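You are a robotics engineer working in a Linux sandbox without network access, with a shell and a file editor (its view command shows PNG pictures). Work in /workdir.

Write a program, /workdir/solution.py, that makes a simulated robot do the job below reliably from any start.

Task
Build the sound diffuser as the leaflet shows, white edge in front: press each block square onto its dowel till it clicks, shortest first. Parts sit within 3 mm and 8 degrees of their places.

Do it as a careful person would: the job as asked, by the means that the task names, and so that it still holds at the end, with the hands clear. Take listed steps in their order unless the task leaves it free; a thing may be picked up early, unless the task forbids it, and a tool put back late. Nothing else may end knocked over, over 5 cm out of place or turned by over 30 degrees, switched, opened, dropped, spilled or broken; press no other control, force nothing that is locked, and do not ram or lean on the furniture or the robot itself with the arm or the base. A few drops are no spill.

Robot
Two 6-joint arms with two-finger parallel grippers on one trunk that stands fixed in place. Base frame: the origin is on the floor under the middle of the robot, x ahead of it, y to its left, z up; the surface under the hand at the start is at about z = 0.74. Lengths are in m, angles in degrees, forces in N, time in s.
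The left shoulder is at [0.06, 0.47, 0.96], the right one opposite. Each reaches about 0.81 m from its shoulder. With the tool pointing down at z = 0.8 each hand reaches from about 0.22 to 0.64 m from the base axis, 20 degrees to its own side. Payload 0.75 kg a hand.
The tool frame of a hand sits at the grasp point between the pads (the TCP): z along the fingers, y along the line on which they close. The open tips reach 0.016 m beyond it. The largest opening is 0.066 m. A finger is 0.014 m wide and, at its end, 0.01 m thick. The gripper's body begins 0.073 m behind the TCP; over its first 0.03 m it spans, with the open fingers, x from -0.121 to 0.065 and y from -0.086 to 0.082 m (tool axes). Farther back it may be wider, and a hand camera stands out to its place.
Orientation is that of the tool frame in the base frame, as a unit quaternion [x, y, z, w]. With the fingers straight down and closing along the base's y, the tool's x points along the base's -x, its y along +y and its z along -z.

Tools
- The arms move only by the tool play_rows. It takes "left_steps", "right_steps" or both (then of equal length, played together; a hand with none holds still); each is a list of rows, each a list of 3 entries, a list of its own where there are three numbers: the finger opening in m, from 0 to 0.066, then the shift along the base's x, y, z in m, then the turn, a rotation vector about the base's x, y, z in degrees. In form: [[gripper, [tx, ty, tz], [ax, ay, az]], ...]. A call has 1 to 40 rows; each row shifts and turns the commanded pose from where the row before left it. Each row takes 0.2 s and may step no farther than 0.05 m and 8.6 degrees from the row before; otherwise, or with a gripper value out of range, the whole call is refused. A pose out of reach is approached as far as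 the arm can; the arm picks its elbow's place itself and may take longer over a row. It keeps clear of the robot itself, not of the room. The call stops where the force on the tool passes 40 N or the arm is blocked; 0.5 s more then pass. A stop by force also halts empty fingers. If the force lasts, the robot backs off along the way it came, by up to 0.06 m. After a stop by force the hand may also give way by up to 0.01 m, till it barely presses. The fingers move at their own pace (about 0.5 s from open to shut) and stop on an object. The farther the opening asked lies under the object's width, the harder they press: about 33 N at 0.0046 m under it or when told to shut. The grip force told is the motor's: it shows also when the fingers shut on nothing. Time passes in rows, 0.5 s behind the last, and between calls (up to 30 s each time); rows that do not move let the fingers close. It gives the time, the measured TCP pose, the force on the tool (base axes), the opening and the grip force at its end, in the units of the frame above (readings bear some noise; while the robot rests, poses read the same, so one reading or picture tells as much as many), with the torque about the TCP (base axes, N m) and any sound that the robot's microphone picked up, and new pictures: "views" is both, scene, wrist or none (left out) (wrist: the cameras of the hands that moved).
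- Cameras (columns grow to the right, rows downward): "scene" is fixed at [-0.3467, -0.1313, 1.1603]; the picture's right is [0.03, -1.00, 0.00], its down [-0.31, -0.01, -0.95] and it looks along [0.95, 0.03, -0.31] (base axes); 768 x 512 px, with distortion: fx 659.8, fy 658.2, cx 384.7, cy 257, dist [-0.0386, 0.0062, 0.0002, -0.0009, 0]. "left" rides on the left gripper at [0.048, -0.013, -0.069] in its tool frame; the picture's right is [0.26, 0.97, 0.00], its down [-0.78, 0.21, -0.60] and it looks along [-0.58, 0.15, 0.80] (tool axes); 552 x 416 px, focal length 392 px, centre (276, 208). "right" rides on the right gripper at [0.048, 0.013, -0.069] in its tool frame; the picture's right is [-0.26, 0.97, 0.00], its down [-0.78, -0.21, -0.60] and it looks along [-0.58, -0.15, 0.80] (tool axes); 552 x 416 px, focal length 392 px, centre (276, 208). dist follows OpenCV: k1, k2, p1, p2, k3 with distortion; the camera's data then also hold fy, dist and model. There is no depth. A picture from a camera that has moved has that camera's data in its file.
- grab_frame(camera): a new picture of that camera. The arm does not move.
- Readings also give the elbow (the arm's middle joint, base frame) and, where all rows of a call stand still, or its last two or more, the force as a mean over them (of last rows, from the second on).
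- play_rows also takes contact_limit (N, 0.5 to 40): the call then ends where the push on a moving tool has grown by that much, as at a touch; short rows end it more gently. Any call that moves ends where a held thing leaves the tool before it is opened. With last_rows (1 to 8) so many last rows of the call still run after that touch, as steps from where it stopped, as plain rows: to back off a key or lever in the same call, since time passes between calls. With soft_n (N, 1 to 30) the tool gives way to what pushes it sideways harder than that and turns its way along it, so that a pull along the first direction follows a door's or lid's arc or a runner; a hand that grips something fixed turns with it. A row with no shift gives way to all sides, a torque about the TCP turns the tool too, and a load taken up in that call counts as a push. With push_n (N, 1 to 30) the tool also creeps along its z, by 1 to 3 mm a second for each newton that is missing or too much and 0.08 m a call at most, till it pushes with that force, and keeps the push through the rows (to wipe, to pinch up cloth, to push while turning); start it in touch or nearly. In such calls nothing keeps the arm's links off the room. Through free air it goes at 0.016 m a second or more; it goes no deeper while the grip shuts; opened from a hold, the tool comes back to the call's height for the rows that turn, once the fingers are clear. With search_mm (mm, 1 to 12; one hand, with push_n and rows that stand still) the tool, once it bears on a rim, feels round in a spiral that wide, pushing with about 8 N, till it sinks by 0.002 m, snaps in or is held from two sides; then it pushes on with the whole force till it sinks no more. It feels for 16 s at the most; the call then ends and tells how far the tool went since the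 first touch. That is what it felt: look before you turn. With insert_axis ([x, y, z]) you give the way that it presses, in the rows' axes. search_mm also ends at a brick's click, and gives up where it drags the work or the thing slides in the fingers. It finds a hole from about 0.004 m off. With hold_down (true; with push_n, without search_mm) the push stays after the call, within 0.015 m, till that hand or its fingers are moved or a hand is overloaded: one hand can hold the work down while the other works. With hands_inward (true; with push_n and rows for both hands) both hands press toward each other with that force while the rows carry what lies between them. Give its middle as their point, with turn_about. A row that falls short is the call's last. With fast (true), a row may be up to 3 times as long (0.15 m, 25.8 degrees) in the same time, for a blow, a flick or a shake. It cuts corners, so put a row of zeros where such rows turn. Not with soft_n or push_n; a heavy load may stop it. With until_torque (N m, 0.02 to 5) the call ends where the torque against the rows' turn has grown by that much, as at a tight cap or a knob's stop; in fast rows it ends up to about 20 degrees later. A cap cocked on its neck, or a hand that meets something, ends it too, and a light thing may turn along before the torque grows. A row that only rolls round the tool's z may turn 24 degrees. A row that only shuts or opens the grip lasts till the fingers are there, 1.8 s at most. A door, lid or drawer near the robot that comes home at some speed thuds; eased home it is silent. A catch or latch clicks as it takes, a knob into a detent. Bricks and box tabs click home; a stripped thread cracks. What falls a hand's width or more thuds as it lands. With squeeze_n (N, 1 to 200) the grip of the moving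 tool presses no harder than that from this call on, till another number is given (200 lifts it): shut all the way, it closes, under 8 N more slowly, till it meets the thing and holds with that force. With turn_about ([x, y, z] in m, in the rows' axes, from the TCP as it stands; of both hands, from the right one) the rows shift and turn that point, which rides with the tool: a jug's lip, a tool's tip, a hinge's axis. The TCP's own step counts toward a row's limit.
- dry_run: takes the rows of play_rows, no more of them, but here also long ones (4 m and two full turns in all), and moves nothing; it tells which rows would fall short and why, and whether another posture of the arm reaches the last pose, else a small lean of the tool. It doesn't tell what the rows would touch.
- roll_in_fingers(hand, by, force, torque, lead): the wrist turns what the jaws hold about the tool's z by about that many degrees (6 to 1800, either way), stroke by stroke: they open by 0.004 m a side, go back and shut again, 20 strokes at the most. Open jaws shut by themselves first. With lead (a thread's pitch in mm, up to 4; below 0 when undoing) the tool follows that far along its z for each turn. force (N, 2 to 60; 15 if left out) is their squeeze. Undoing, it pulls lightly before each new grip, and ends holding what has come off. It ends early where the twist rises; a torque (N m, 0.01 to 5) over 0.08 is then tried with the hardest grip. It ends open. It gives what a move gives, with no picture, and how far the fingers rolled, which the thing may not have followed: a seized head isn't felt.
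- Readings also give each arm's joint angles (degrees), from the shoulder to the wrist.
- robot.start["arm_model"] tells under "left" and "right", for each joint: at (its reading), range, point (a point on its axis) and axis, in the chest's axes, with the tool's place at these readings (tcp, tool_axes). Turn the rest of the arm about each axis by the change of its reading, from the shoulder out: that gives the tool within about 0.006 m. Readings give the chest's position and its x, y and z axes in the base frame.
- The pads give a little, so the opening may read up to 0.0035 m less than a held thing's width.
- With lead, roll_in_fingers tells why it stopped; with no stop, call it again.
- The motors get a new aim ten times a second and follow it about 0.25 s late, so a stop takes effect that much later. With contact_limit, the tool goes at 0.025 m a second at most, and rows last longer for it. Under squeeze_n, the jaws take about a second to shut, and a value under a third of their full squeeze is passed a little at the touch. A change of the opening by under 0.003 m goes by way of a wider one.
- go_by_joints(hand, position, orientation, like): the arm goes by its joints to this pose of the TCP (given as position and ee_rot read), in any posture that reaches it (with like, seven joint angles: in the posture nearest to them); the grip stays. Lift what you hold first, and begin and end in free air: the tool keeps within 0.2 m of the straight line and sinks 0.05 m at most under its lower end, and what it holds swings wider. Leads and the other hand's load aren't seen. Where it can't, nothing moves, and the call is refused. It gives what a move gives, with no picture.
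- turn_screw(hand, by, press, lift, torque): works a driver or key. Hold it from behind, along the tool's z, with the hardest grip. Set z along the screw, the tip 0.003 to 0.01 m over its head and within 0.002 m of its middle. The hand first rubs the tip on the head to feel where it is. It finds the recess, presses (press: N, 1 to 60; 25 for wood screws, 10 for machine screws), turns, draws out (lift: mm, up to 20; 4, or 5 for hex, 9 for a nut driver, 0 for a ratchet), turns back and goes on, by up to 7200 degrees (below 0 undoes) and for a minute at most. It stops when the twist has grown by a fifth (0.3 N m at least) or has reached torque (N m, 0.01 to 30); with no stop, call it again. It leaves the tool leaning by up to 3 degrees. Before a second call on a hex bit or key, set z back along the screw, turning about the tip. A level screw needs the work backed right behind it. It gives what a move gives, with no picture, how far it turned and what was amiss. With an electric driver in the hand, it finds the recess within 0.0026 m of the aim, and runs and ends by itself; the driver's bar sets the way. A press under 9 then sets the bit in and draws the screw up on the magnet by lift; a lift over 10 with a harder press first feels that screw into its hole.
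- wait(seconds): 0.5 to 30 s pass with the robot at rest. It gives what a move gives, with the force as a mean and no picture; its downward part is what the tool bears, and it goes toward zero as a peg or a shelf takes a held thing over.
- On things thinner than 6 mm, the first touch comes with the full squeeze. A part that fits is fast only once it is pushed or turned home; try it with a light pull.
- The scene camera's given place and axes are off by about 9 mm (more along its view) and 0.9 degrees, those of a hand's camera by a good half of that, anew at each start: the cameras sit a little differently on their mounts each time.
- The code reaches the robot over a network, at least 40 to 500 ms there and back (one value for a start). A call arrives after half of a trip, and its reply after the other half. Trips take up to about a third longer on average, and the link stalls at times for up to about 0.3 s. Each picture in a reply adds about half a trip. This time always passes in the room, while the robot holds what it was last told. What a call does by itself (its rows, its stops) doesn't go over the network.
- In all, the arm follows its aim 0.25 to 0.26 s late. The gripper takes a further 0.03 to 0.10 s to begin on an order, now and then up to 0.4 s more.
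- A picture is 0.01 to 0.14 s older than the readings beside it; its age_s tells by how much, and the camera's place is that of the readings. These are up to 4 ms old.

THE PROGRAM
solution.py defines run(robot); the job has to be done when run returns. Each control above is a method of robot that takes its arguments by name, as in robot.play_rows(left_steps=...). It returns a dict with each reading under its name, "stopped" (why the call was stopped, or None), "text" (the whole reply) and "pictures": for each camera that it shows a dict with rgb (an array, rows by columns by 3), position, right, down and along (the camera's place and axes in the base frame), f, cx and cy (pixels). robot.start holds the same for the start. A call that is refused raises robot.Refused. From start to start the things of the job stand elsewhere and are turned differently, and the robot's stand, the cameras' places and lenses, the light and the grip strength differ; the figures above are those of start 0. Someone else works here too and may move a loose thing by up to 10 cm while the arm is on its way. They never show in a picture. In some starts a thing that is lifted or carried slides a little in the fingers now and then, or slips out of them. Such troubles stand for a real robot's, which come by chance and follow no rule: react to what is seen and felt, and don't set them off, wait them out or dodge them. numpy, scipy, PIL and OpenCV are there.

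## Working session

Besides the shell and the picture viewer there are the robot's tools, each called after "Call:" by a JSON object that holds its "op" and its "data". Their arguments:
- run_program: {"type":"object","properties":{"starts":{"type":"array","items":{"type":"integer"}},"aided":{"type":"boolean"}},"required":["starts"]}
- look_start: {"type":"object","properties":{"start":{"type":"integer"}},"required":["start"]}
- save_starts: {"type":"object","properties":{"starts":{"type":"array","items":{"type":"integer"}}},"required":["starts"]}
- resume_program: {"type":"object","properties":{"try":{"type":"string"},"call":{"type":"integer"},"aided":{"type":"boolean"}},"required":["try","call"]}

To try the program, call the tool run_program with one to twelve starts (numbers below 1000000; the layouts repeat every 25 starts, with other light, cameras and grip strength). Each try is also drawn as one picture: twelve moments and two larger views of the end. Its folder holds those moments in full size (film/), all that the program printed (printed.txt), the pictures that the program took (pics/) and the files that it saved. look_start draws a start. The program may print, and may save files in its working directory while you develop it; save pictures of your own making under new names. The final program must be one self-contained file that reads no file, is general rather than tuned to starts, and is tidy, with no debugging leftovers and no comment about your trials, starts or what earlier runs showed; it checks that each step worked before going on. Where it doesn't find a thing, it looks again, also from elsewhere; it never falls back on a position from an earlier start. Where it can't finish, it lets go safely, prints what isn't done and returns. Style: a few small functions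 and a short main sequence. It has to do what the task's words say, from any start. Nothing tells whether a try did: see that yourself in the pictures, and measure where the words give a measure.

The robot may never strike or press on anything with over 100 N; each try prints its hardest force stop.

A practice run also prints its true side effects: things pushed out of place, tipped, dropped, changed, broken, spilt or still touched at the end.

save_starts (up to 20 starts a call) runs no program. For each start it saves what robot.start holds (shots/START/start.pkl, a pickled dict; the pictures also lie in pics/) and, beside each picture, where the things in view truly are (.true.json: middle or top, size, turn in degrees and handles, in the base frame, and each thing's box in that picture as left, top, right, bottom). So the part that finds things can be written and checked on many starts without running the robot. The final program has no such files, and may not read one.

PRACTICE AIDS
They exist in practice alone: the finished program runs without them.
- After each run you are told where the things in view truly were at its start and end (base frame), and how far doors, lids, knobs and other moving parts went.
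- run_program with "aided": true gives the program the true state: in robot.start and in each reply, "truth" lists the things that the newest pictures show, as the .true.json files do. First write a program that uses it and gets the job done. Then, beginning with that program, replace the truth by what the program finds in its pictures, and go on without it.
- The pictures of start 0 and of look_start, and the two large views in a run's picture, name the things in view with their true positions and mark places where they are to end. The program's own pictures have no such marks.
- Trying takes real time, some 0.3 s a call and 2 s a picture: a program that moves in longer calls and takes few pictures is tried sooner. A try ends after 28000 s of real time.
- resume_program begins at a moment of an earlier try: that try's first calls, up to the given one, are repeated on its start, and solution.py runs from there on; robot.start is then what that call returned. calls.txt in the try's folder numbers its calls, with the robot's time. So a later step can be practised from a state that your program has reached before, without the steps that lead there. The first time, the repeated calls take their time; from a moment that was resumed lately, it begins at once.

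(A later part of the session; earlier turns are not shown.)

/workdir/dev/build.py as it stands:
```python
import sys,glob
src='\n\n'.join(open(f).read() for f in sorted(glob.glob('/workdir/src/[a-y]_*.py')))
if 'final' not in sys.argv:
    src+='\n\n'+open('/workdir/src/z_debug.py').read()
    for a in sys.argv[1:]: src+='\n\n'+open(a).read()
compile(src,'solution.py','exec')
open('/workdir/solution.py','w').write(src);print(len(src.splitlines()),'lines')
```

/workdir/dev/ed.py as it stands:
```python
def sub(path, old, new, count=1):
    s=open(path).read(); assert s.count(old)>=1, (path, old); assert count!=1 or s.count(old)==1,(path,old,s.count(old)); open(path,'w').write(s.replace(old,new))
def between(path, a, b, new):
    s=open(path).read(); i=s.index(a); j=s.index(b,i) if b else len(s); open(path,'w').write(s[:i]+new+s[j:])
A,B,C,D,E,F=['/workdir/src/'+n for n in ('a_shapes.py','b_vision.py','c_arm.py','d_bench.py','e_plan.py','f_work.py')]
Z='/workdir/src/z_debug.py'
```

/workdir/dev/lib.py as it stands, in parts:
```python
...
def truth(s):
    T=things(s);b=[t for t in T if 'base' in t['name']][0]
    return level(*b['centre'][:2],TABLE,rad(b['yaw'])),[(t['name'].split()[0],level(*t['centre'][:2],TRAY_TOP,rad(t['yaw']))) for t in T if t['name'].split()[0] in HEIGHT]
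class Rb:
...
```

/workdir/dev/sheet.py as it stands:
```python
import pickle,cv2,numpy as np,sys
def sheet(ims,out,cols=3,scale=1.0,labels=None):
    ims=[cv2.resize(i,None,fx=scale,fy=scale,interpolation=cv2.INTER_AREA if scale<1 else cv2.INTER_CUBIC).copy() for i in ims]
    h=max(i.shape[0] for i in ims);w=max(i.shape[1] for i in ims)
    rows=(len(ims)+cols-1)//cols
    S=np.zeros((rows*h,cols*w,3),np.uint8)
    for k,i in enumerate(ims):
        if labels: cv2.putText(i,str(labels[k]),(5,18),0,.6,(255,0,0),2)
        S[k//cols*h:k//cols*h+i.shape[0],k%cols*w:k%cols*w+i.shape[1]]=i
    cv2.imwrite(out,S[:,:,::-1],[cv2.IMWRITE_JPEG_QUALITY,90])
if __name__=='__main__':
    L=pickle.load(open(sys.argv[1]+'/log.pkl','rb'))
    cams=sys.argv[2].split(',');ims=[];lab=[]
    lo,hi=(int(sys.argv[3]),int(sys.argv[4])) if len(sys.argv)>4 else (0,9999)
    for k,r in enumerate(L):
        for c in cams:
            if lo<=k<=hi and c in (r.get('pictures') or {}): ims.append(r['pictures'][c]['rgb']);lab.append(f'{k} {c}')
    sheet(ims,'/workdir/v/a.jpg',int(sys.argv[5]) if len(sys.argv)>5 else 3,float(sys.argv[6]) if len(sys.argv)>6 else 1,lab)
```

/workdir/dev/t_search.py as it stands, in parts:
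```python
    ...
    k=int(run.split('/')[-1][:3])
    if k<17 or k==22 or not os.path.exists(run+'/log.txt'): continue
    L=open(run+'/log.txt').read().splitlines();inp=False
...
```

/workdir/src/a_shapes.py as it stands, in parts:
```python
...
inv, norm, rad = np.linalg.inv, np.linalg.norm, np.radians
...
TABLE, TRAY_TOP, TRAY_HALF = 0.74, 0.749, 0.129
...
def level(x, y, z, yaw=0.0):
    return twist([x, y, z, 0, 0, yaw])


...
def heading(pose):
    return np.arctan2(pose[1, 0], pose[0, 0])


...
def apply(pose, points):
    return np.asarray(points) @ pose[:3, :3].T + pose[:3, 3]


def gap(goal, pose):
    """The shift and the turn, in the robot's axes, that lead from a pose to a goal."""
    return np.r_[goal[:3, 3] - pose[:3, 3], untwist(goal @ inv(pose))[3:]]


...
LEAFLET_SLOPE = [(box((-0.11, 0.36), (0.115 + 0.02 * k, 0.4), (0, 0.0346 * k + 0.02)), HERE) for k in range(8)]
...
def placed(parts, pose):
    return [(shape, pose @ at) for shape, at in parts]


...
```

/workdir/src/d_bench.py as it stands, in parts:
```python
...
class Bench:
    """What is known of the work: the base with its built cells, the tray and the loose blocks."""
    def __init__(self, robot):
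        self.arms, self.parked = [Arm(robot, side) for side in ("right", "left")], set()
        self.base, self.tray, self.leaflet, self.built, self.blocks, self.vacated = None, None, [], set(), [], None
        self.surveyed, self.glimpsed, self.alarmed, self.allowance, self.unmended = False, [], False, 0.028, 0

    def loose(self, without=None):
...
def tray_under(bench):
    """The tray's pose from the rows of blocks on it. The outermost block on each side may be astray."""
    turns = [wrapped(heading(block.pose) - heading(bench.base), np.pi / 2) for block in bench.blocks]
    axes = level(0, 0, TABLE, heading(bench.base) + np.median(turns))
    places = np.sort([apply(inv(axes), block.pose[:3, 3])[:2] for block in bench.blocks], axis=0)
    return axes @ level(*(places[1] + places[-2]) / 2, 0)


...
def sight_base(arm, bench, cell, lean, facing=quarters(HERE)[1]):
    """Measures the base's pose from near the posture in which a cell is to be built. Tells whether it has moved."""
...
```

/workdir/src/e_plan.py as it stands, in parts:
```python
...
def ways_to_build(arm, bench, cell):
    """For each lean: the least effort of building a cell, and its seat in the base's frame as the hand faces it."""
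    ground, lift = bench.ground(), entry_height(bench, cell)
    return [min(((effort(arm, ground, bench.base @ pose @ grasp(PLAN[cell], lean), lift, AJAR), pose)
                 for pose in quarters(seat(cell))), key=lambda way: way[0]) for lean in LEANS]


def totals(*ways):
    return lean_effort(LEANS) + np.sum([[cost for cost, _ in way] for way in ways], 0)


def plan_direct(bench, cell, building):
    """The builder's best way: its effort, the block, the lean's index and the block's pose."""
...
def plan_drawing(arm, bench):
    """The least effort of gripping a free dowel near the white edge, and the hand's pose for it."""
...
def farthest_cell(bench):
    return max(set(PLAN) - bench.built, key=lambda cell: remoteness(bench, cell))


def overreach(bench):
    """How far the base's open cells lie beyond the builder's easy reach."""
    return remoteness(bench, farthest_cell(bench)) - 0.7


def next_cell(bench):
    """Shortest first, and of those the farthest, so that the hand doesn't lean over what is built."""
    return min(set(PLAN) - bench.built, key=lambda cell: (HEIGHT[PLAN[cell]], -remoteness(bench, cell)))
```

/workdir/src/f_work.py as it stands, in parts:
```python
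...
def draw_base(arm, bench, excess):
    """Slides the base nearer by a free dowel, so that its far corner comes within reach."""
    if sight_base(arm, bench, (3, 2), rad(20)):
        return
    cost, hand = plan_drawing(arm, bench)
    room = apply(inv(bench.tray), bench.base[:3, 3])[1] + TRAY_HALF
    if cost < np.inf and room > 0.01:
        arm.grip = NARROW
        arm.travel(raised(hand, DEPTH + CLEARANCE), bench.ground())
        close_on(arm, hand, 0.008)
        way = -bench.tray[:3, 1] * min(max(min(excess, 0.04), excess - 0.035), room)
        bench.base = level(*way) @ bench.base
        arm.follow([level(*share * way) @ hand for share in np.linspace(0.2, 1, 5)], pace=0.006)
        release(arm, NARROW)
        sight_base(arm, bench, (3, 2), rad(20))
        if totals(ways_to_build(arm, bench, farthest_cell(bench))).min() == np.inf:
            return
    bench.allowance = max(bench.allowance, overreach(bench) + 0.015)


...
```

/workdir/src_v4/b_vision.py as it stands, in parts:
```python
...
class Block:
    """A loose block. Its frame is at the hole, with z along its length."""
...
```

Call:
{"op": "run_program", "data": {"starts": [66,91,80,96,98,83]}}

```text
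start 66: the program ran to its end; ended at 1544 s after 737 calls; force stops 0; side effects: none; picture: runs/028_start66/film.png
truly, at the start (base frame, m): diffuser base middle [0.599, -0.045, 0.761], turned -34.0 degrees; low block middle [0.345, 0.219, 0.774], turned -47.0 degrees; short block middle [0.295, 0.172, 0.761], turned -47.0 degrees; tall block middle [0.396, 0.266, 0.786], turned -47.0 degrees; short block middle [0.342, 0.121, 0.761], turned -47.0 degrees; long block middle [0.447, 0.312, 0.799], turned -47.0 degrees; low block middle [0.392, 0.168, 0.774], turned -47.0 degrees; long block middle [0.494, 0.262, 0.799], turned -47.0 degrees; short block middle [0.388, 0.071, 0.761], turned -47.0 degrees; tall block middle [0.443, 0.215, 0.786], turned -47.0 degrees; long block middle [0.54, 0.211, 0.799], turned -47.0 degrees; tall block middle [0.49, 0.164, 0.786], turned -47.0 degrees; tall block middle [0.537, 0.114, 0.786], turned -47.0 degrees; low block middle [0.439, 0.117, 0.774], turned -47.0 degrees; short block middle [0.435, 0.02, 0.761], turned -47.0 degrees; low block middle [0.486, 0.067, 0.774], turned -47.0 degrees
truly, at the end (base frame, m): diffuser base middle [0.575, -0.067, 0.761], turned -41.0 degrees; low block middle [0.491, -0.073, 0.793], turned -131.0 degrees; short block middle [0.521, -0.099, 0.781], turned -131.0 degrees; tall block middle [0.634, -0.091, 0.806], turned -131.0 degrees; short block middle [0.581, -0.152, 0.781], turned -41.0 degrees; long block middle [0.517, -0.043, 0.818], turned -41.0 degrees; low block middle [0.577, -0.095, 0.793], turned -41.0 degrees; long block middle [0.607, -0.121, 0.818], turned -41.0 degrees; short block middle [0.63, -0.035, 0.781], turned -41.0 degrees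; tall block middle [0.573, -0.039, 0.806], turned -131.0 degrees; long block middle [0.603, -0.065, 0.818], turned -41.0 degrees; tall block middle [0.551, -0.125, 0.806], turned -132.0 degrees; tall block middle [0.569, 0.018, 0.806], turned -41.0 degrees; low block middle [0.66, -0.061, 0.793], turned -41.0 degrees; short block middle [0.543, -0.012, 0.781], turned -41.0 degrees; low block middle [0.6, -0.009, 0.793], turned -41.0 degrees
Trouble: a short block is not where it was
15 of 15 blocks are pressed on.

start 91: the program ran to its end; ended at 1321 s after 708 calls; force stops 0; side effects: none; picture: runs/028_start91/film.png
truly, at the start (base frame, m): diffuser base middle [0.599, -0.045, 0.761], turned -34.0 degrees; low block middle [0.345, 0.219, 0.774], turned -47.0 degrees; short block middle [0.295, 0.172, 0.761], turned -47.0 degrees; tall block middle [0.396, 0.266, 0.786], turned -47.0 degrees; short block middle [0.342, 0.121, 0.761], turned -47.0 degrees; long block middle [0.447, 0.312, 0.799], turned -47.0 degrees; low block middle [0.392, 0.168, 0.774], turned -47.0 degrees; long block middle [0.494, 0.262, 0.799], turned -47.0 degrees; short block middle [0.388, 0.071, 0.761], turned -47.0 degrees; tall block middle [0.443, 0.215, 0.786], turned -47.0 degrees; long block middle [0.54, 0.211, 0.799], turned -47.0 degrees; tall block middle [0.49, 0.164, 0.786], turned -47.0 degrees; tall block middle [0.537, 0.114, 0.786], turned -47.0 degrees; low block middle [0.439, 0.117, 0.774], turned -47.0 degrees; short block middle [0.435, 0.02, 0.761], turned -47.0 degrees; low block middle [0.486, 0.067, 0.774], turned -47.0 degrees
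truly, at the end (base frame, m): diffuser base middle [0.575, -0.068, 0.761], turned -41.0 degrees; low block middle [0.49, -0.074, 0.793], turned -131.0 degrees; short block middle [0.52, -0.1, 0.781], turned -131.0 degrees; tall block middle [0.633, -0.092, 0.806], turned -131.0 degrees; short block middle [0.581, -0.153, 0.781], turned -41.0 degrees; long block middle [0.516, -0.044, 0.818], turned -41.0 degrees; low block middle [0.577, -0.096, 0.793], turned -42.0 degrees; long block middle [0.607, -0.123, 0.818], turned -41.0 degrees; short block middle [0.629, -0.036, 0.781], turned -41.0 degrees; tall block middle [0.573, -0.04, 0.806], turned -131.0 degrees; long block middle [0.603, -0.066, 0.818], turned -41.0 degrees; tall block middle [0.55, -0.127, 0.806], turned -131.0 degrees; tall block middle [0.569, 0.017, 0.806], turned -41.0 degrees; low block middle [0.659, -0.062, 0.793], turned -40.0 degrees; short block middle [0.543, -0.014, 0.781], turned -42.0 degrees; low block middle [0.599, -0.01, 0.793], turned -41.0 degrees
15 of 15 blocks are pressed on.

start 80: the program ran to its end; ended at 1683 s after 820 calls; force stops 0; side effects: none; picture: runs/028_start80/film.png
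truly, at the start (base frame, m): diffuser base middle [0.549, -0.02, 0.761], turned -41.0 degrees; low block middle [0.302, 0.236, 0.774], turned -45.0 degrees; short block middle [0.253, 0.187, 0.761], turned -45.0 degrees; tall block middle [0.351, 0.285, 0.786], turned -45.0 degrees; short block middle [0.302, 0.139, 0.761], turned -45.0 degrees; long block middle [0.4, 0.334, 0.799], turned -45.0 degrees; low block middle [0.351, 0.187, 0.774], turned -45.0 degrees; long block middle [0.448, 0.285, 0.799], turned -45.0 degrees; short block middle [0.351, 0.09, 0.761], turned -45.0 degrees; tall block middle [0.4, 0.236, 0.786], turned -45.0 degrees; long block middle [0.497, 0.236, 0.799], turned -45.0 degrees; tall block middle [0.448, 0.187, 0.786], turned -45.0 degrees; tall block middle [0.497, 0.139, 0.786], turned -45.0 degrees; low block middle [0.4, 0.139, 0.774], turned -45.0 degrees; short block middle [0.4, 0.041, 0.761], turned -45.0 degrees; low block middle [0.448, 0.09, 0.774], turned -45.0 degrees
truly, at the end (base frame, m): diffuser base middle [0.533, -0.038, 0.761], turned -45.0 degrees; low block middle [0.448, -0.039, 0.793], turned -135.0 degrees; short block middle [0.476, -0.067, 0.781], turned 45.0 degrees; tall block middle [0.589, -0.066, 0.806], turned -135.0 degrees; short block middle [0.533, -0.123, 0.781], turned -45.0 degrees; long block middle [0.561, -0.095, 0.818], turned -46.0 degrees; low block middle [0.533, -0.067, 0.793], turned -135.0 degrees; long block middle [0.476, -0.01, 0.818], turned -45.0 degrees; short block middle [0.504, 0.018, 0.781], turned -45.0 degrees; tall block middle [0.533, -0.01, 0.806], turned -135.0 degrees; long block middle [0.561, -0.038, 0.818], turned -45.0 degrees; tall block middle [0.505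, -0.095, 0.806], turned -135.0 degrees; tall block middle [0.532, 0.047, 0.806], turned -45.0 degrees; low block middle [0.561, 0.018, 0.793], turned -45.0 degrees; short block middle [0.589, -0.01, 0.781], turned -45.0 degrees; low block middle [0.618, -0.038, 0.793], turned -45.0 degrees
Trouble: a short block is not where it was
Trouble: the block is not in the fingers
Trouble: the block is not in the fingers
15 of 15 blocks are pressed on.

start 96: the program ran to its end; ended at 1480 s after 810 calls; force stops 0; side effects: none; picture: runs/028_start96/film.png
truly, at the start (base frame, m): diffuser base middle [0.593, -0.046, 0.761], turned -50.0 degrees; low block middle [0.373, 0.236, 0.774], turned -45.0 degrees; short block middle [0.324, 0.187, 0.761], turned -45.0 degrees; tall block middle [0.421, 0.285, 0.786], turned -45.0 degrees; short block middle [0.373, 0.139, 0.761], turned -45.0 degrees; long block middle [0.47, 0.334, 0.799], turned -45.0 degrees; low block middle [0.421, 0.187, 0.774], turned -45.0 degrees; long block middle [0.519, 0.285, 0.799], turned -45.0 degrees; short block middle [0.402, 0.081, 0.761], turned 43.0 degrees; tall block middle [0.47, 0.236, 0.786], turned -45.0 degrees; long block middle [0.568, 0.236, 0.799], turned -45.0 degrees; tall block middle [0.519, 0.187, 0.786], turned -45.0 degrees; tall block middle [0.568, 0.139, 0.786], turned -45.0 degrees; low block middle [0.47, 0.139, 0.774], turned -45.0 degrees; short block middle [0.47, 0.041, 0.761], turned -45.0 degrees; low block middle [0.519, 0.09, 0.774], turned -45.0 degrees
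truly, at the end (base frame, m): diffuser base middle [0.566, -0.073, 0.761], turned -54.0 degrees; low block middle [0.561, -0.101, 0.793], turned -145.0 degrees; short block middle [0.506, -0.092, 0.781], turned 35.0 degrees; tall block middle [0.617, -0.11, 0.806], turned -145.0 degrees; short block middle [0.552, -0.157, 0.781], turned -54.0 degrees; long block middle [0.585, -0.134, 0.818], turned -54.0 degrees; low block middle [0.482, -0.059, 0.793], turned -144.0 degrees; long block middle [0.515, -0.036, 0.818], turned -55.0 degrees; short block middle [0.547, -0.013, 0.781], turned 36.0 degrees; tall block middle [0.571, -0.045, 0.806], turned -145.0 degrees; long block middle [0.594, -0.078, 0.818], turned -55.0 degrees; tall block middle [0.529, -0.124, 0.806], turned -145.0 degrees; tall block middle [0.58, 0.011, 0.806], turned -54.0 degrees; low block middle [0.603, -0.022, 0.793], turned -145.0 degrees; short block middle [0.626, -0.054, 0.781], turned -55.0 degrees; low block middle [0.65, -0.087, 0.793], turned -54.0 degrees
15 of 15 blocks are pressed on.

start 98: the program ran to its end; ended at 1335 s after 720 calls; force stops 0; side effects: none; picture: runs/028_start98/film.png
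truly, at the start (base frame, m): diffuser base middle [0.6, -0.058, 0.761], turned -54.0 degrees; low block middle [0.328, 0.201, 0.774], turned -45.0 degrees; short block middle [0.28, 0.152, 0.761], turned -45.0 degrees; tall block middle [0.377, 0.25, 0.786], turned -45.0 degrees; short block middle [0.328, 0.103, 0.761], turned -45.0 degrees; long block middle [0.426, 0.299, 0.799], turned -45.0 degrees; low block middle [0.377, 0.152, 0.774], turned -45.0 degrees; long block middle [0.474, 0.25, 0.799], turned -45.0 degrees; short block middle [0.377, 0.055, 0.761], turned -45.0 degrees; tall block middle [0.426, 0.201, 0.786], turned -45.0 degrees; long block middle [0.523, 0.201, 0.799], turned -45.0 degrees; tall block middle [0.475, 0.152, 0.786], turned -45.0 degrees; tall block middle [0.524, 0.104, 0.786], turned -45.0 degrees; low block middle [0.426, 0.103, 0.774], turned -45.0 degrees; short block middle [0.421, -0.009, 0.761], turned 102.0 degrees; low block middle [0.475, 0.055, 0.774], turned -45.0 degrees
truly, at the end (base frame, m): diffuser base middle [0.576, -0.081, 0.761], turned -57.0 degrees; low block middle [0.493, -0.064, 0.793], turned 33.0 degrees; short block middle [0.56, -0.02, 0.781], turned -57.0 degrees; tall block middle [0.537, -0.131, 0.806], turned -147.0 degrees; short block middle [0.637, -0.065, 0.781], turned -57.0 degrees; long block middle [0.592, -0.142, 0.818], turned -57.0 degrees; low block middle [0.57, -0.109, 0.793], turned -56.0 degrees; long block middle [0.526, -0.042, 0.818], turned -57.0 degrees; short block middle [0.515, -0.098, 0.781], turned 33.0 degrees; tall block middle [0.582, -0.054, 0.806], turned -147.0 degrees; long block middle [0.604, -0.087, 0.818], turned -57.0 degrees; tall block middle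 [0.626, -0.12, 0.806], turned -146.0 degrees; tall block middle [0.593, 0.002, 0.806], turned -56.0 degrees; low block middle [0.659, -0.098, 0.793], turned -57.0 degrees; short block middle [0.559, -0.164, 0.781], turned 123.0 degrees; low block middle [0.615, -0.032, 0.793], turned -57.0 degrees
Trouble: the block is not in the fingers
Trouble: the block is not in the fingers
15 of 15 blocks are pressed on.

start 83: the program ran to its end; ended at 1357 s after 693 calls; force stops 0; side effects: none; picture: runs/028_start83/film.png
truly, at the start (base frame, m): diffuser base middle [0.634, -0.081, 0.761], turned -33.0 degrees; low block middle [0.375, 0.17, 0.774], turned -44.0 degrees; short block middle [0.327, 0.121, 0.761], turned -44.0 degrees; tall block middle [0.423, 0.22, 0.786], turned -44.0 degrees; short block middle [0.376, 0.073, 0.761], turned -44.0 degrees; long block middle [0.472, 0.269, 0.799], turned -44.0 degrees; low block middle [0.424, 0.122, 0.774], turned -44.0 degrees; long block middle [0.521, 0.221, 0.799], turned -44.0 degrees; short block middle [0.425, 0.024, 0.761], turned -44.0 degrees; tall block middle [0.473, 0.171, 0.786], turned -44.0 degrees; long block middle [0.57, 0.172, 0.799], turned -44.0 degrees; tall block middle [0.522, 0.123, 0.786], turned -44.0 degrees; tall block middle [0.571, 0.075, 0.786], turned -44.0 degrees; low block middle [0.474, 0.074, 0.774], turned -44.0 degrees; short block middle [0.475, -0.024, 0.761], turned -44.0 degrees; low block middle [0.523, 0.025, 0.774], turned -44.0 degrees
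truly, at the end (base frame, m): diffuser base middle [0.586, -0.127, 0.761], turned -45.0 degrees; low block middle [0.501, -0.127, 0.793], turned -136.0 degrees; short block middle [0.529, -0.155, 0.781], turned -135.0 degrees; tall block middle [0.586, -0.042, 0.806], turned -136.0 degrees; short block middle [0.586, -0.212, 0.781], turned -45.0 degrees; long block middle [0.529, -0.098, 0.818], turned -45.0 degrees; low block middle [0.586, -0.155, 0.793], turned -45.0 degrees; long block middle [0.614, -0.184, 0.818], turned -45.0 degrees; short block middle [0.643, -0.099, 0.781], turned -45.0 degrees; tall block middle [0.557, -0.183, 0.806], turned -136.0 degrees; long block middle [0.614, -0.127, 0.818], turned -45.0 degrees; tall block middle [0.642, -0.155, 0.806], turned -135.0 degrees; tall block middle [0.586, -0.099, 0.806], turned -46.0 degrees; low block middle [0.614, -0.07, 0.793], turned -46.0 degrees; short block middle [0.558, -0.07, 0.781], turned -45.0 degrees; low block middle [0.671, -0.127, 0.793], turned -45.0 degrees
Trouble: no short block can be brought to its dowel
15 of 15 blocks are pressed on.
```

```bash
cd /workdir; n=$(grep -n "MISHAP" runs/028_start83/log.txt | head -1 | cut -d: -f1); sed -n "36,$((n+30))p" runs/028_start83/log.txt | grep -v "est \[\|lower\|fit q\|close_on\|\] *sight_\|held ch" | sed 's/  */ /g' | cut -c1-300; cd dev; sed -i 's/if k<17 or k==22/if k<int(sys.argv[1])/' t_search.py; python t_search.py 28 | cut -c1-400
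```

```text
[18 t=138] picture 17 left
[18 t=138] residuals [0.4 0.2 0.5 0.3 0.1]
[19 t=143] picture 18 left
[19 t=143] residuals [0.5 0.4 0.4 0.4 0.1 1. ]
[19 t=143] -> (479.6 127.9 739.9 y-43.9 t0.0) errors [ 0.5 0. -0.3 -3.4 -0.8 0.6]
[19 t=143] draw_base 
[22 t=155] picture 19 right
[22 t=155] -> (629.8 -71.6 739.9 y-32.5 t0.1)
[31 t=169] release 
[35 t=176] picture 20 right
[35 t=176] -> (606.6 -95.0 740.2 y-40.0 t0.1)
[35 t=176] make_room 
[35 t=176] plan_clearing 
[35 t=176] plan_clearing 
[35 t=176] plan_clearing 
[35 t=176] plan_clearing 
[35 t=176] plan_clearing 
[35 t=176] plan_clearing 
[35 t=176] plan_clearing 
[35 t=176] plan_clearing 
[35 t=176] plan_clearing 
[35 t=176] move_block 
[35 t=176] pick left tall (464.2 177.2 749.0 y46.0 t0.0) lean 28 roll 92
[37 t=186] picture 21 left
[39 t=193] picture 22 left
[39 t=193] -> (466.5 178.5 749.2 y46.4 t0.0)
[45 t=202] put_down (606.4 130.7 749.0 y-43.9 t0.0)
[50 t=211] picture 23 left
[56 t=217] release 
[59 t=221] make_room 
[59 t=221] plan_clearing 
[59 t=221] plan_clearing 
[59 t=221] plan_clearing 
[59 t=221] plan_clearing 
[59 t=221] plan_clearing 
[59 t=221] plan_clearing 
[59 t=221] plan_clearing 
[59 t=221] plan_clearing 
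[59 t=221] plan_clearing 
[59 t=221] plan_clearing 
[59 t=221] plan_clearing 
[59 t=221] MISHAP no short block can be brought to its dowel
[59 t=221] let_go 
[63 t=235] picture 24 right
[63 t=235] -> (606.4 -94.8 739.8 y-39.9 t0.1)
[63 t=235] survey 
[64 t=240] picture 25 right
[65 t=250] picture 26 right
[65 t=250] -> missing {} tray (465.0 127.9 740.0 y-43.9 t0.0)
 short(370 78 749) short(469 -17 749) short(419 31 749) short(320 126 749) low(368 176 749) tall(515 130 749) tall(416 225 749) low(418 128 749) long(563 180 749) long(465 276 749) long(513 228 749) low(518 33 749) tall(609 131 749) tall(565 82 749) low(468 81 749)
[65 t=250] draw_base 
[67 t=262] picture 27 right
[67 t=262] -> (606.3 -95.0 740.1 y-40.0 t0.0)
[76 t=275] release 
[80 t=282] picture 28 right
[80 t=282] -> (582.3 -119.4 740.0 y-44.4 t0.1)
[82 t=286] picture 29 right
[82 t=286] -> (582.4 -118.9 739.9 y-44.3 t0.1)
[82 t=286] pick right short (419.4 30.5 749.0 y46.4 t0.0) lean 36 roll -10
[83 t=291] picture 30 right
[87 t=300] picture 31 right
[87 t=300] -> (420.2 31.1 747.9 y46.2 t0.0)
94 presses [(0, 4), (1, 74), (2, 11), (3, 4), (5, 1)]
-5 6 2 snap 2 pop 0
6 11 2 snap 2 pop 0
11 13.2 3 snap 3 pop 0
13.2 20 1 snap 1 pop 0
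back-off heights [ 0  0 10  0  6  0  5  0  2  0]
[(1.1, -2.2), (2.2, 0.9), (-2.6, -0.1), (-0.0, 0.2), (0.5, 0.7), (-1.1, 0.0), (-0.4, -0.6), (-1.8, -0.7), (0.0, 0.7), (-0.3, 0.7)]
```

```bash
cd /workdir/dev; cat > t_draw2.py <<'E'
from lib import *
for s in range(25):
    b=Bench(Rb(s));B,bl=truth(s);b.base=B;b.blocks=[Block(k,p) for k,p in bl];b.tray=tray_under(b);b.surveyed=True
    b.leaflet=placed(LEAFLET_SLOPE,level(*B[:3,3],heading(b.tray)));ex=overreach(b)
    if ex<.015: continue
    out=[]
    for d in (0,.025,.033,.038,.043):
        b.base=level(*-b.tray[:3,1]*d)@B@level(0,0,0,-d*3.5);w=ways_to_build(b.arms[0],b,next_cell(b));t=totals(w)
        out.append('%d: %.0f %.1f/%.1f'%(d*1000,overreach(b)*1000,totals(ways_to_build(b.arms[0],b,farthest_cell(b))).min(),plan_direct(b,next_cell(b),w)[0]))
    print(s,' | '.join(out))
E
python t_draw2.py
```

```text
5 0: 33 2.8/4.1 | 25: 3 1.1/2.9 | 33: -6 1.1/2.9 | 38: -10 1.1/2.9 | 43: -14 0.8/2.4
8 0: 73 inf/inf | 25: 46 5.2/inf | 33: 37 3.6/inf | 38: 32 3.6/4.1 | 43: 26 2.8/3.5
14 0: 23 2.2/3.5 | 25: -6 1.2/2.6 | 33: -15 0.8/2.2 | 38: -21 0.8/2.2 | 43: -27 0.5/2.2
16 0: 63 inf/inf | 25: 35 3.5/5.0 | 33: 26 2.8/4.4 | 38: 20 2.2/4.4 | 43: 14 1.6/4.4
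21 0: 45 3.5/inf | 25: 22 2.2/4.1 | 33: 15 2.2/2.9 | 38: 11 1.6/2.9 | 43: 7 1.6/2.9
23 0: 43 3.5/5.0 | 25: 22 2.2/3.5 | 33: 16 2.2/3.0 | 38: 12 1.6/3.0 | 43: 7 1.6/3.0
```

```bash
cd /workdir/dev; python - <<'E'
from ed import *
sub(F,'''    cost, hand = plan_drawing(arm, bench)
    room = apply(inv(bench.tray), bench.base[:3, 3])[1] + TRAY_HALF
''','''    cost, hand = plan_drawing(arm, bench)
    before, room = bench.base, apply(inv(bench.tray), bench.base[:3, 3])[1] + TRAY_HALF
''')
sub(F,'min(max(min(excess, 0.04), excess - 0.035), room)','min(max(min(excess, bench.leeway), excess - 0.035, 0.01), room)')
sub(F,'''        sight_base(arm, bench, (3, 2), rad(20))
        if totals''','''        sight_base(arm, bench, (3, 2), rad(20))
        bench.leeway -= norm(gap(bench.base, before)[:3])
        if totals''')
sub(D,'''        self.surveyed, self.glimpsed, self.alarmed, self.allowance, self.unmended = False, [], False, 0.028, 0
''','''        self.surveyed, self.glimpsed, self.alarmed, self.unmended = False, [], False, 0
        self.allowance, self.leeway = 0.028, 0.046  # how far the base may lie beyond easy reach, and may be drawn
''')
E
cd ..; python dev/build.py
```

```text
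1561 lines
```

Call:
{"op": "run_program", "data": {"starts": [108,133,116,121,68,69,70,72]}}

```text
start 108: the program ran to its end; ended at 1391 s after 706 calls; force stops 0; side effects: none; picture: runs/029_start108/film.png
truly, at the start (base frame, m): diffuser base middle [0.634, -0.081, 0.761], turned -33.0 degrees; low block middle [0.375, 0.17, 0.774], turned -44.0 degrees; short block middle [0.327, 0.121, 0.761], turned -44.0 degrees; tall block middle [0.423, 0.22, 0.786], turned -44.0 degrees; short block middle [0.376, 0.073, 0.761], turned -44.0 degrees; long block middle [0.472, 0.269, 0.799], turned -44.0 degrees; low block middle [0.424, 0.122, 0.774], turned -44.0 degrees; long block middle [0.521, 0.221, 0.799], turned -44.0 degrees; short block middle [0.425, 0.024, 0.761], turned -44.0 degrees; tall block middle [0.473, 0.171, 0.786], turned -44.0 degrees; long block middle [0.57, 0.172, 0.799], turned -44.0 degrees; tall block middle [0.522, 0.123, 0.786], turned -44.0 degrees; tall block middle [0.571, 0.075, 0.786], turned -44.0 degrees; low block middle [0.474, 0.074, 0.774], turned -44.0 degrees; short block middle [0.475, -0.024, 0.761], turned -44.0 degrees; low block middle [0.523, 0.025, 0.774], turned -44.0 degrees
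truly, at the end (base frame, m): diffuser base middle [0.605, -0.113, 0.761], turned -42.0 degrees; low block middle [0.631, -0.055, 0.793], turned -43.0 degrees; short block middle [0.55, -0.143, 0.781], turned -132.0 degrees; tall block middle [0.601, -0.028, 0.806], turned -133.0 degrees; short block middle [0.66, -0.082, 0.781], turned -43.0 degrees; long block middle [0.547, -0.087, 0.818], turned -42.0 degrees; low block middle [0.69, -0.109, 0.793], turned -42.0 degrees; long block middle [0.636, -0.168, 0.818], turned -43.0 degrees; short block middle [0.609, -0.197, 0.781], turned -44.0 degrees; tall block middle [0.604, -0.084, 0.806], turned -133.0 degrees; long block middle [0.633, -0.111, 0.818], turned -43.0 degrees; tall block middle [0.579, -0.17, 0.806], turned -133.0 degrees; tall block middle [0.663, -0.138, 0.806], turned -42.0 degrees; low block middle [0.52, -0.116, 0.793], turned -43.0 degrees; short block middle [0.574, -0.057, 0.781], turned -43.0 degrees; low block middle [0.606, -0.141, 0.793], turned -43.0 degrees
Trouble: no short block can be brought to its dowel
Trouble: the block is not in the fingers
Trouble: a low block is not where it was
15 of 15 blocks are pressed on.

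start 133: the program ran to its end; ended at 1826 s after 771 calls; force stops 0; side effects: none; picture: runs/029_start133/film.png
truly, at the start (base frame, m): diffuser base middle [0.634, -0.081, 0.761], turned -33.0 degrees; low block middle [0.375, 0.17, 0.774], turned -44.0 degrees; short block middle [0.327, 0.121, 0.761], turned -44.0 degrees; tall block middle [0.423, 0.22, 0.786], turned -44.0 degrees; short block middle [0.376, 0.073, 0.761], turned -44.0 degrees; long block middle [0.472, 0.269, 0.799], turned -44.0 degrees; low block middle [0.424, 0.122, 0.774], turned -44.0 degrees; long block middle [0.521, 0.221, 0.799], turned -44.0 degrees; short block middle [0.425, 0.024, 0.761], turned -44.0 degrees; tall block middle [0.473, 0.171, 0.786], turned -44.0 degrees; long block middle [0.57, 0.172, 0.799], turned -44.0 degrees; tall block middle [0.522, 0.123, 0.786], turned -44.0 degrees; tall block middle [0.571, 0.075, 0.786], turned -44.0 degrees; low block middle [0.474, 0.074, 0.774], turned -44.0 degrees; short block middle [0.475, -0.024, 0.761], turned -44.0 degrees; low block middle [0.523, 0.025, 0.774], turned -44.0 degrees
truly, at the end (base frame, m): diffuser base middle [0.603, -0.117, 0.761], turned -48.0 degrees; low block middle [0.518, -0.112, 0.793], turned -139.0 degrees; short block middle [0.545, -0.142, 0.781], turned -49.0 degrees; tall block middle [0.658, -0.149, 0.806], turned -138.0 degrees; short block middle [0.661, -0.092, 0.781], turned -49.0 degrees; long block middle [0.548, -0.086, 0.818], turned -48.0 degrees; low block middle [0.602, -0.145, 0.793], turned -49.0 degrees; long block middle [0.628, -0.175, 0.818], turned -48.0 degrees; short block middle [0.598, -0.202, 0.781], turned -49.0 degrees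; tall block middle [0.572, -0.172, 0.806], turned -139.0 degrees; long block middle [0.631, -0.119, 0.818], turned -48.0 degrees; tall block middle [0.605, -0.089, 0.806], turned -138.0 degrees; tall block middle [0.608, -0.032, 0.806], turned -48.0 degrees; low block middle [0.688, -0.122, 0.793], turned -48.0 degrees; short block middle [0.578, -0.059, 0.781], turned -49.0 degrees; low block middle [0.635, -0.062, 0.793], turned -48.0 degrees
Trouble: no short block can be brought to its dowel
Trouble: the fingers missed
Trouble: no short block can be brought to its dowel
Trouble: no short block can be brought to its dowel
15 of 15 blocks are pressed on.

start 116: the program ran to its end; ended at 1720 s after 763 calls; force stops 0; side effects: none; picture: runs/029_start116/film.png
truly, at the start (base frame, m): diffuser base middle [0.599, -0.045, 0.761], turned -34.0 degrees; low block middle [0.345, 0.219, 0.774], turned -47.0 degrees; short block middle [0.295, 0.172, 0.761], turned -47.0 degrees; tall block middle [0.396, 0.266, 0.786], turned -47.0 degrees; short block middle [0.342, 0.121, 0.761], turned -47.0 degrees; long block middle [0.447, 0.312, 0.799], turned -47.0 degrees; low block middle [0.392, 0.168, 0.774], turned -47.0 degrees; long block middle [0.494, 0.262, 0.799], turned -47.0 degrees; short block middle [0.388, 0.071, 0.761], turned -47.0 degrees; tall block middle [0.443, 0.215, 0.786], turned -47.0 degrees; long block middle [0.54, 0.211, 0.799], turned -47.0 degrees; tall block middle [0.49, 0.164, 0.786], turned -47.0 degrees; tall block middle [0.537, 0.114, 0.786], turned -47.0 degrees; low block middle [0.439, 0.117, 0.774], turned -47.0 degrees; short block middle [0.435, 0.02, 0.761], turned -47.0 degrees; low block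 middle [0.486, 0.067, 0.774], turned -47.0 degrees
truly, at the end (base frame, m): diffuser base middle [0.573, -0.072, 0.761], turned -42.0 degrees; low block middle [0.488, -0.076, 0.793], turned -132.0 degrees; short block middle [0.518, -0.103, 0.781], turned -132.0 degrees; tall block middle [0.631, -0.097, 0.806], turned -132.0 degrees; short block middle [0.577, -0.156, 0.781], turned -42.0 degrees; long block middle [0.515, -0.046, 0.818], turned -42.0 degrees; low block middle [0.574, -0.1, 0.793], turned -132.0 degrees; long block middle [0.604, -0.127, 0.818], turned -42.0 degrees; short block middle [0.628, -0.041, 0.781], turned -42.0 degrees; tall block middle [0.571, -0.043, 0.806], turned -132.0 degrees; long block middle [0.601, -0.07, 0.818], turned -42.0 degrees; tall block middle [0.547, -0.13, 0.806], turned -133.0 degrees; tall block middle [0.568, 0.013, 0.806], turned -42.0 degrees; low block middle [0.598, -0.014, 0.793], turned -42.0 degrees; short block middle [0.541, -0.017, 0.781], turned -42.0 degrees; low block middle [0.657, -0.067, 0.793], turned -42.0 degrees
15 of 15 blocks are pressed on.

start 121: the program ran to its end; ended at 1438 s after 780 calls; force stops 0; side effects: none; picture: runs/029_start121/film.png
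truly, at the start (base frame, m): diffuser base middle [0.593, -0.046, 0.761], turned -50.0 degrees; low block middle [0.373, 0.236, 0.774], turned -45.0 degrees; short block middle [0.324, 0.187, 0.761], turned -45.0 degrees; tall block middle [0.421, 0.285, 0.786], turned -45.0 degrees; short block middle [0.373, 0.139, 0.761], turned -45.0 degrees; long block middle [0.47, 0.334, 0.799], turned -45.0 degrees; low block middle [0.421, 0.187, 0.774], turned -45.0 degrees; long block middle [0.519, 0.285, 0.799], turned -45.0 degrees; short block middle [0.402, 0.081, 0.761], turned 43.0 degrees; tall block middle [0.47, 0.236, 0.786], turned -45.0 degrees; long block middle [0.568, 0.236, 0.799], turned -45.0 degrees; tall block middle [0.519, 0.187, 0.786], turned -45.0 degrees; tall block middle [0.568, 0.139, 0.786], turned -45.0 degrees; low block middle [0.47, 0.139, 0.774], turned -45.0 degrees; short block middle [0.47, 0.041, 0.761], turned -45.0 degrees; low block middle [0.519, 0.09, 0.774], turned -45.0 degrees
truly, at the end (base frame, m): diffuser base middle [0.567, -0.071, 0.761], turned -55.0 degrees; low block middle [0.562, -0.099, 0.793], turned -145.0 degrees; short block middle [0.553, -0.155, 0.781], turned -55.0 degrees; tall block middle [0.572, -0.043, 0.806], turned -145.0 degrees; short block middle [0.507, -0.09, 0.781], turned -55.0 degrees; long block middle [0.585, -0.132, 0.818], turned -55.0 degrees; low block middle [0.483, -0.057, 0.793], turned -144.0 degrees; long block middle [0.516, -0.034, 0.818], turned -55.0 degrees; short block middle [0.549, -0.011, 0.781], turned 35.0 degrees; tall block middle [0.618, -0.109, 0.806], turned -144.0 degrees; long block middle [0.595, -0.076, 0.818], turned -55.0 degrees; tall block middle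 [0.53, -0.122, 0.806], turned -146.0 degrees; tall block middle [0.581, 0.012, 0.806], turned -55.0 degrees; low block middle [0.651, -0.085, 0.793], turned -145.0 degrees; short block middle [0.628, -0.053, 0.781], turned -55.0 degrees; low block middle [0.604, -0.02, 0.793], turned -54.0 degrees
15 of 15 blocks are pressed on.

start 68: the program ran to its end; ended at 1040 s after 535 calls; force stops 0; side effects: none; picture: runs/029_start68/film.png
truly, at the start (base frame, m): diffuser base middle [0.577, -0.22, 0.761], turned -41.0 degrees; low block middle [0.337, 0.059, 0.774], turned -45.0 degrees; short block middle [0.288, 0.011, 0.761], turned -45.0 degrees; tall block middle [0.386, 0.108, 0.786], turned -45.0 degrees; short block middle [0.337, -0.038, 0.761], turned -45.0 degrees; long block middle [0.435, 0.157, 0.799], turned -45.0 degrees; low block middle [0.386, 0.011, 0.774], turned -45.0 degrees; long block middle [0.484, 0.108, 0.799], turned -45.0 degrees; short block middle [0.386, -0.087, 0.761], turned -45.0 degrees; tall block middle [0.435, 0.059, 0.786], turned -45.0 degrees; long block middle [0.532, 0.059, 0.799], turned -45.0 degrees; tall block middle [0.484, 0.011, 0.786], turned -45.0 degrees; tall block middle [0.532, -0.038, 0.786], turned -45.0 degrees; low block middle [0.435, -0.038, 0.774], turned -45.0 degrees; short block middle [0.435, -0.136, 0.761], turned -45.0 degrees; low block middle [0.484, -0.087, 0.774], turned -45.0 degrees
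truly, at the end (base frame, m): diffuser base middle [0.575, -0.221, 0.761], turned -42.0 degrees; low block middle [0.491, -0.225, 0.793], turned -43.0 degrees; short block middle [0.52, -0.252, 0.781], turned -132.0 degrees; tall block middle [0.55, -0.279, 0.806], turned -42.0 degrees; short block middle [0.58, -0.306, 0.781], turned -41.0 degrees; long block middle [0.517, -0.196, 0.818], turned -42.0 degrees; low block middle [0.577, -0.249, 0.793], turned -42.0 degrees; long block middle [0.607, -0.276, 0.818], turned -43.0 degrees; short block middle [0.544, -0.166, 0.781], turned -42.0 degrees; tall block middle [0.574, -0.193, 0.806], turned -42.0 degrees; long block middle [0.604, -0.22, 0.818], turned -43.0 degrees; tall block middle [0.571, -0.136, 0.806], turned -42.0 degrees; tall block middle [0.633, -0.246, 0.806], turned -43.0 degrees; low block middle [0.601, -0.163, 0.793], turned -42.0 degrees; short block middle [0.63, -0.19, 0.781], turned -42.0 degrees; low block middle [0.66, -0.217, 0.793], turned -42.0 degrees
Trouble: the block is not in the fingers
Trouble: the block is not in the fingers
15 of 15 blocks are pressed on.

start 69: the program ran to its end; ended at 1023 s after 529 calls; force stops 0; side effects: none; picture: runs/029_start69/film.png
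truly, at the start (base frame, m): diffuser base middle [0.589, -0.196, 0.761], turned -48.0 degrees; low block middle [0.337, 0.059, 0.774], turned -45.0 degrees; short block middle [0.288, 0.011, 0.761], turned -45.0 degrees; tall block middle [0.386, 0.108, 0.786], turned -45.0 degrees; short block middle [0.337, -0.038, 0.761], turned -45.0 degrees; long block middle [0.435, 0.157, 0.799], turned -45.0 degrees; low block middle [0.386, 0.011, 0.774], turned -45.0 degrees; long block middle [0.484, 0.108, 0.799], turned -45.0 degrees; short block middle [0.386, -0.087, 0.761], turned -45.0 degrees; tall block middle [0.435, 0.059, 0.786], turned -45.0 degrees; long block middle [0.532, 0.059, 0.799], turned -45.0 degrees; tall block middle [0.484, 0.011, 0.786], turned -45.0 degrees; tall block middle [0.532, -0.038, 0.786], turned -45.0 degrees; low block middle [0.435, -0.038, 0.774], turned -45.0 degrees; short block middle [0.435, -0.136, 0.761], turned -45.0 degrees; low block middle [0.484, -0.087, 0.774], turned -45.0 degrees
truly, at the end (base frame, m): diffuser base middle [0.589, -0.196, 0.761], turned -48.0 degrees; low block middle [0.505, -0.191, 0.793], turned -49.0 degrees; short block middle [0.647, -0.171, 0.781], turned -49.0 degrees; tall block middle [0.594, -0.111, 0.806], turned -48.0 degrees; short block middle [0.531, -0.221, 0.781], turned -138.0 degrees; long block middle [0.614, -0.254, 0.818], turned -49.0 degrees; low block middle [0.588, -0.224, 0.793], turned -48.0 degrees; long block middle [0.534, -0.165, 0.818], turned -49.0 degrees; short block middle [0.584, -0.281, 0.781], turned -48.0 degrees; tall block middle [0.558, -0.251, 0.806], turned -48.0 degrees; long block middle [0.618, -0.198, 0.818], turned -48.0 degrees; tall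 block middle [0.644, -0.228, 0.806], turned -48.0 degrees; tall block middle [0.591, -0.168, 0.806], turned -49.0 degrees; low block middle [0.674, -0.201, 0.793], turned -49.0 degrees; short block middle [0.564, -0.138, 0.781], turned -48.0 degrees; low block middle [0.621, -0.141, 0.793], turned -48.0 degrees
Trouble: the right camera doesn't find its bearings
15 of 15 blocks are pressed on.

start 70: the program ran to its end; ended at 1025 s after 530 calls; force stops 0; side effects: none; picture: runs/029_start70/film.png
truly, at the start (base frame, m): diffuser base middle [0.576, -0.231, 0.761], turned -40.0 degrees; low block middle [0.343, 0.072, 0.774], turned -46.0 degrees; short block middle [0.294, 0.024, 0.761], turned -46.0 degrees; tall block middle [0.392, 0.12, 0.786], turned -46.0 degrees; short block middle [0.342, -0.026, 0.761], turned -46.0 degrees; long block middle [0.441, 0.169, 0.799], turned -46.0 degrees; low block middle [0.391, 0.023, 0.774], turned -46.0 degrees; long block middle [0.49, 0.119, 0.799], turned -46.0 degrees; short block middle [0.39, -0.075, 0.761], turned -46.0 degrees; tall block middle [0.44, 0.071, 0.786], turned -46.0 degrees; long block middle [0.538, 0.07, 0.799], turned -46.0 degrees; tall block middle [0.489, 0.022, 0.786], turned -46.0 degrees; tall block middle [0.537, -0.027, 0.786], turned -46.0 degrees; low block middle [0.44, -0.027, 0.774], turned -46.0 degrees; short block middle [0.439, -0.124, 0.761], turned -46.0 degrees; low block middle [0.488, -0.076, 0.774], turned -46.0 degrees
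truly, at the end (base frame, m): diffuser base middle [0.576, -0.231, 0.761], turned -40.0 degrees; low block middle [0.6, -0.172, 0.793], turned -41.0 degrees; short block middle [0.543, -0.177, 0.781], turned -41.0 degrees; tall block middle [0.553, -0.29, 0.806], turned -40.0 degrees; short block middle [0.63, -0.198, 0.781], turned -41.0 degrees; long block middle [0.517, -0.207, 0.818], turned -41.0 degrees; low block middle [0.661, -0.224, 0.793], turned -41.0 degrees; long block middle [0.609, -0.285, 0.818], turned -40.0 degrees; short block middle [0.522, -0.264, 0.781], turned -130.0 degrees; tall block middle [0.574, -0.203, 0.806], turned -40.0 degrees; long block middle [0.604, -0.228, 0.818], turned -40.0 degrees; tall block middle [0.569, -0.146, 0.806], turned -41.0 degrees; tall block middle [0.635, -0.254, 0.806], turned -41.0 degrees; low block middle [0.492, -0.238, 0.793], turned -40.0 degrees; short block middle [0.583, -0.315, 0.781], turned -40.0 degrees; low block middle [0.578, -0.259, 0.793], turned -40.0 degrees
Trouble: the block is not in the fingers
Trouble: the block is not in the fingers
15 of 15 blocks are pressed on.

start 72: the program ran to its end; ended at 1416 s after 671 calls; force stops 0; side effects: none; picture: runs/029_start72/film.png
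truly, at the start (base frame, m): diffuser base middle [0.592, -0.133, 0.761], turned -49.0 degrees; low block middle [0.376, 0.173, 0.774], turned -43.0 degrees; short block middle [0.329, 0.122, 0.761], turned -43.0 degrees; tall block middle [0.422, 0.223, 0.786], turned -43.0 degrees; short block middle [0.379, 0.075, 0.761], turned -43.0 degrees; long block middle [0.469, 0.274, 0.799], turned -43.0 degrees; low block middle [0.426, 0.126, 0.774], turned -43.0 degrees; long block middle [0.52, 0.227, 0.799], turned -43.0 degrees; short block middle [0.43, 0.028, 0.761], turned -43.0 degrees; tall block middle [0.473, 0.176, 0.786], turned -43.0 degrees; long block middle [0.571, 0.18, 0.799], turned -43.0 degrees; tall block middle [0.524, 0.13, 0.786], turned -43.0 degrees; tall block middle [0.574, 0.083, 0.786], turned -43.0 degrees; low block middle [0.477, 0.079, 0.774], turned -43.0 degrees; short block middle [0.481, -0.019, 0.761], turned -43.0 degrees; low block middle [0.528, 0.032, 0.774], turned -43.0 degrees
truly, at the end (base frame, m): diffuser base middle [0.592, -0.133, 0.761], turned -48.0 degrees; low block middle [0.507, -0.128, 0.793], turned -138.0 degrees; short block middle [0.534, -0.158, 0.781], turned -138.0 degrees; tall block middle [0.597, -0.048, 0.806], turned -138.0 degrees; short block middle [0.587, -0.218, 0.781], turned -48.0 degrees; long block middle [0.537, -0.102, 0.818], turned -48.0 degrees; low block middle [0.59, -0.161, 0.793], turned -49.0 degrees; long block middle [0.617, -0.191, 0.818], turned -49.0 degrees; short block middle [0.65, -0.108, 0.781], turned -48.0 degrees; tall block middle [0.647, -0.165, 0.806], turned -138.0 degrees; long block middle [0.62, -0.135, 0.818], turned -49.0 degrees; tall block middle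 [0.594, -0.105, 0.806], turned -138.0 degrees; tall block middle [0.56, -0.188, 0.806], turned -138.0 degrees; low block middle [0.623, -0.078, 0.793], turned -49.0 degrees; short block middle [0.567, -0.075, 0.781], turned -48.0 degrees; low block middle [0.677, -0.138, 0.793], turned -48.0 degrees
15 of 15 blocks are pressed on.
```

```bash
cd /workdir; ls; ls src dev; wc -l src/*.py solution.py; cat dev/lg.sh
```

```text
dev
pics
runs
shots
solution.py
src
src_v1
src_v2
src_v3
src_v4
start0
v
dev:
__pycache__
arm1.py
build.py
calls.py
core1.py
ed.py
edge0.py
fric.py
fric2.py
geo1.py
geo2.py
group.pkl
judge.py
kin0.py
lg.sh
lib.py
lib0.py
moves.py
presses.py
reach.py
resume.txt
sheet.py
show_out.py
t1.pkl
t1.py
t2.py
t3.py
t4.py
t5.py
t6.py
t7.py
t8.pkl
t8.py
t9.py
t_col.py
t_cover.py
t_draw.py
t_draw2.py
t_fall.py
t_foot.py
t_glob.py
t_group.py
t_hole.py
t_hover.py
t_inv.py
t_inv2.py
t_lay.py
t_ortho.py
t_plan.py
t_search.py
t_search2.py
t_state.py
t_stray.py
t_tamp.py
t_tamp2.py
util.py
v_hole.py
vb.py
views.py
x_base.py
x_drop.py
x_resume.py
x_topple.py

src:
a_shapes.py
b_vision.py
c_arm.py
d_bench.py
e_plan.py
f_work.py
z_debug.py
   214 src/a_shapes.py
   287 src/b_vision.py
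   224 src/c_arm.py
   249 src/d_bench.py
   194 src/e_plan.py
   282 src/f_work.py
    99 src/z_debug.py
  1561 solution.py
  3110 total
awk -F'[][ ]' -v a=$2 -v b=$3 '$2>=a && $2<=b' /workdir/runs/$1/log.txt | sed 's/true-est \[[^]]*\] //; s/  */ /g; s/ t=[0-9]*//; s/SEARCH.*first touch/SEARCH/' | grep -v "picture\|\] lower\|\] sight_\|\] close_on" | cut -c1-${4:-130}
```

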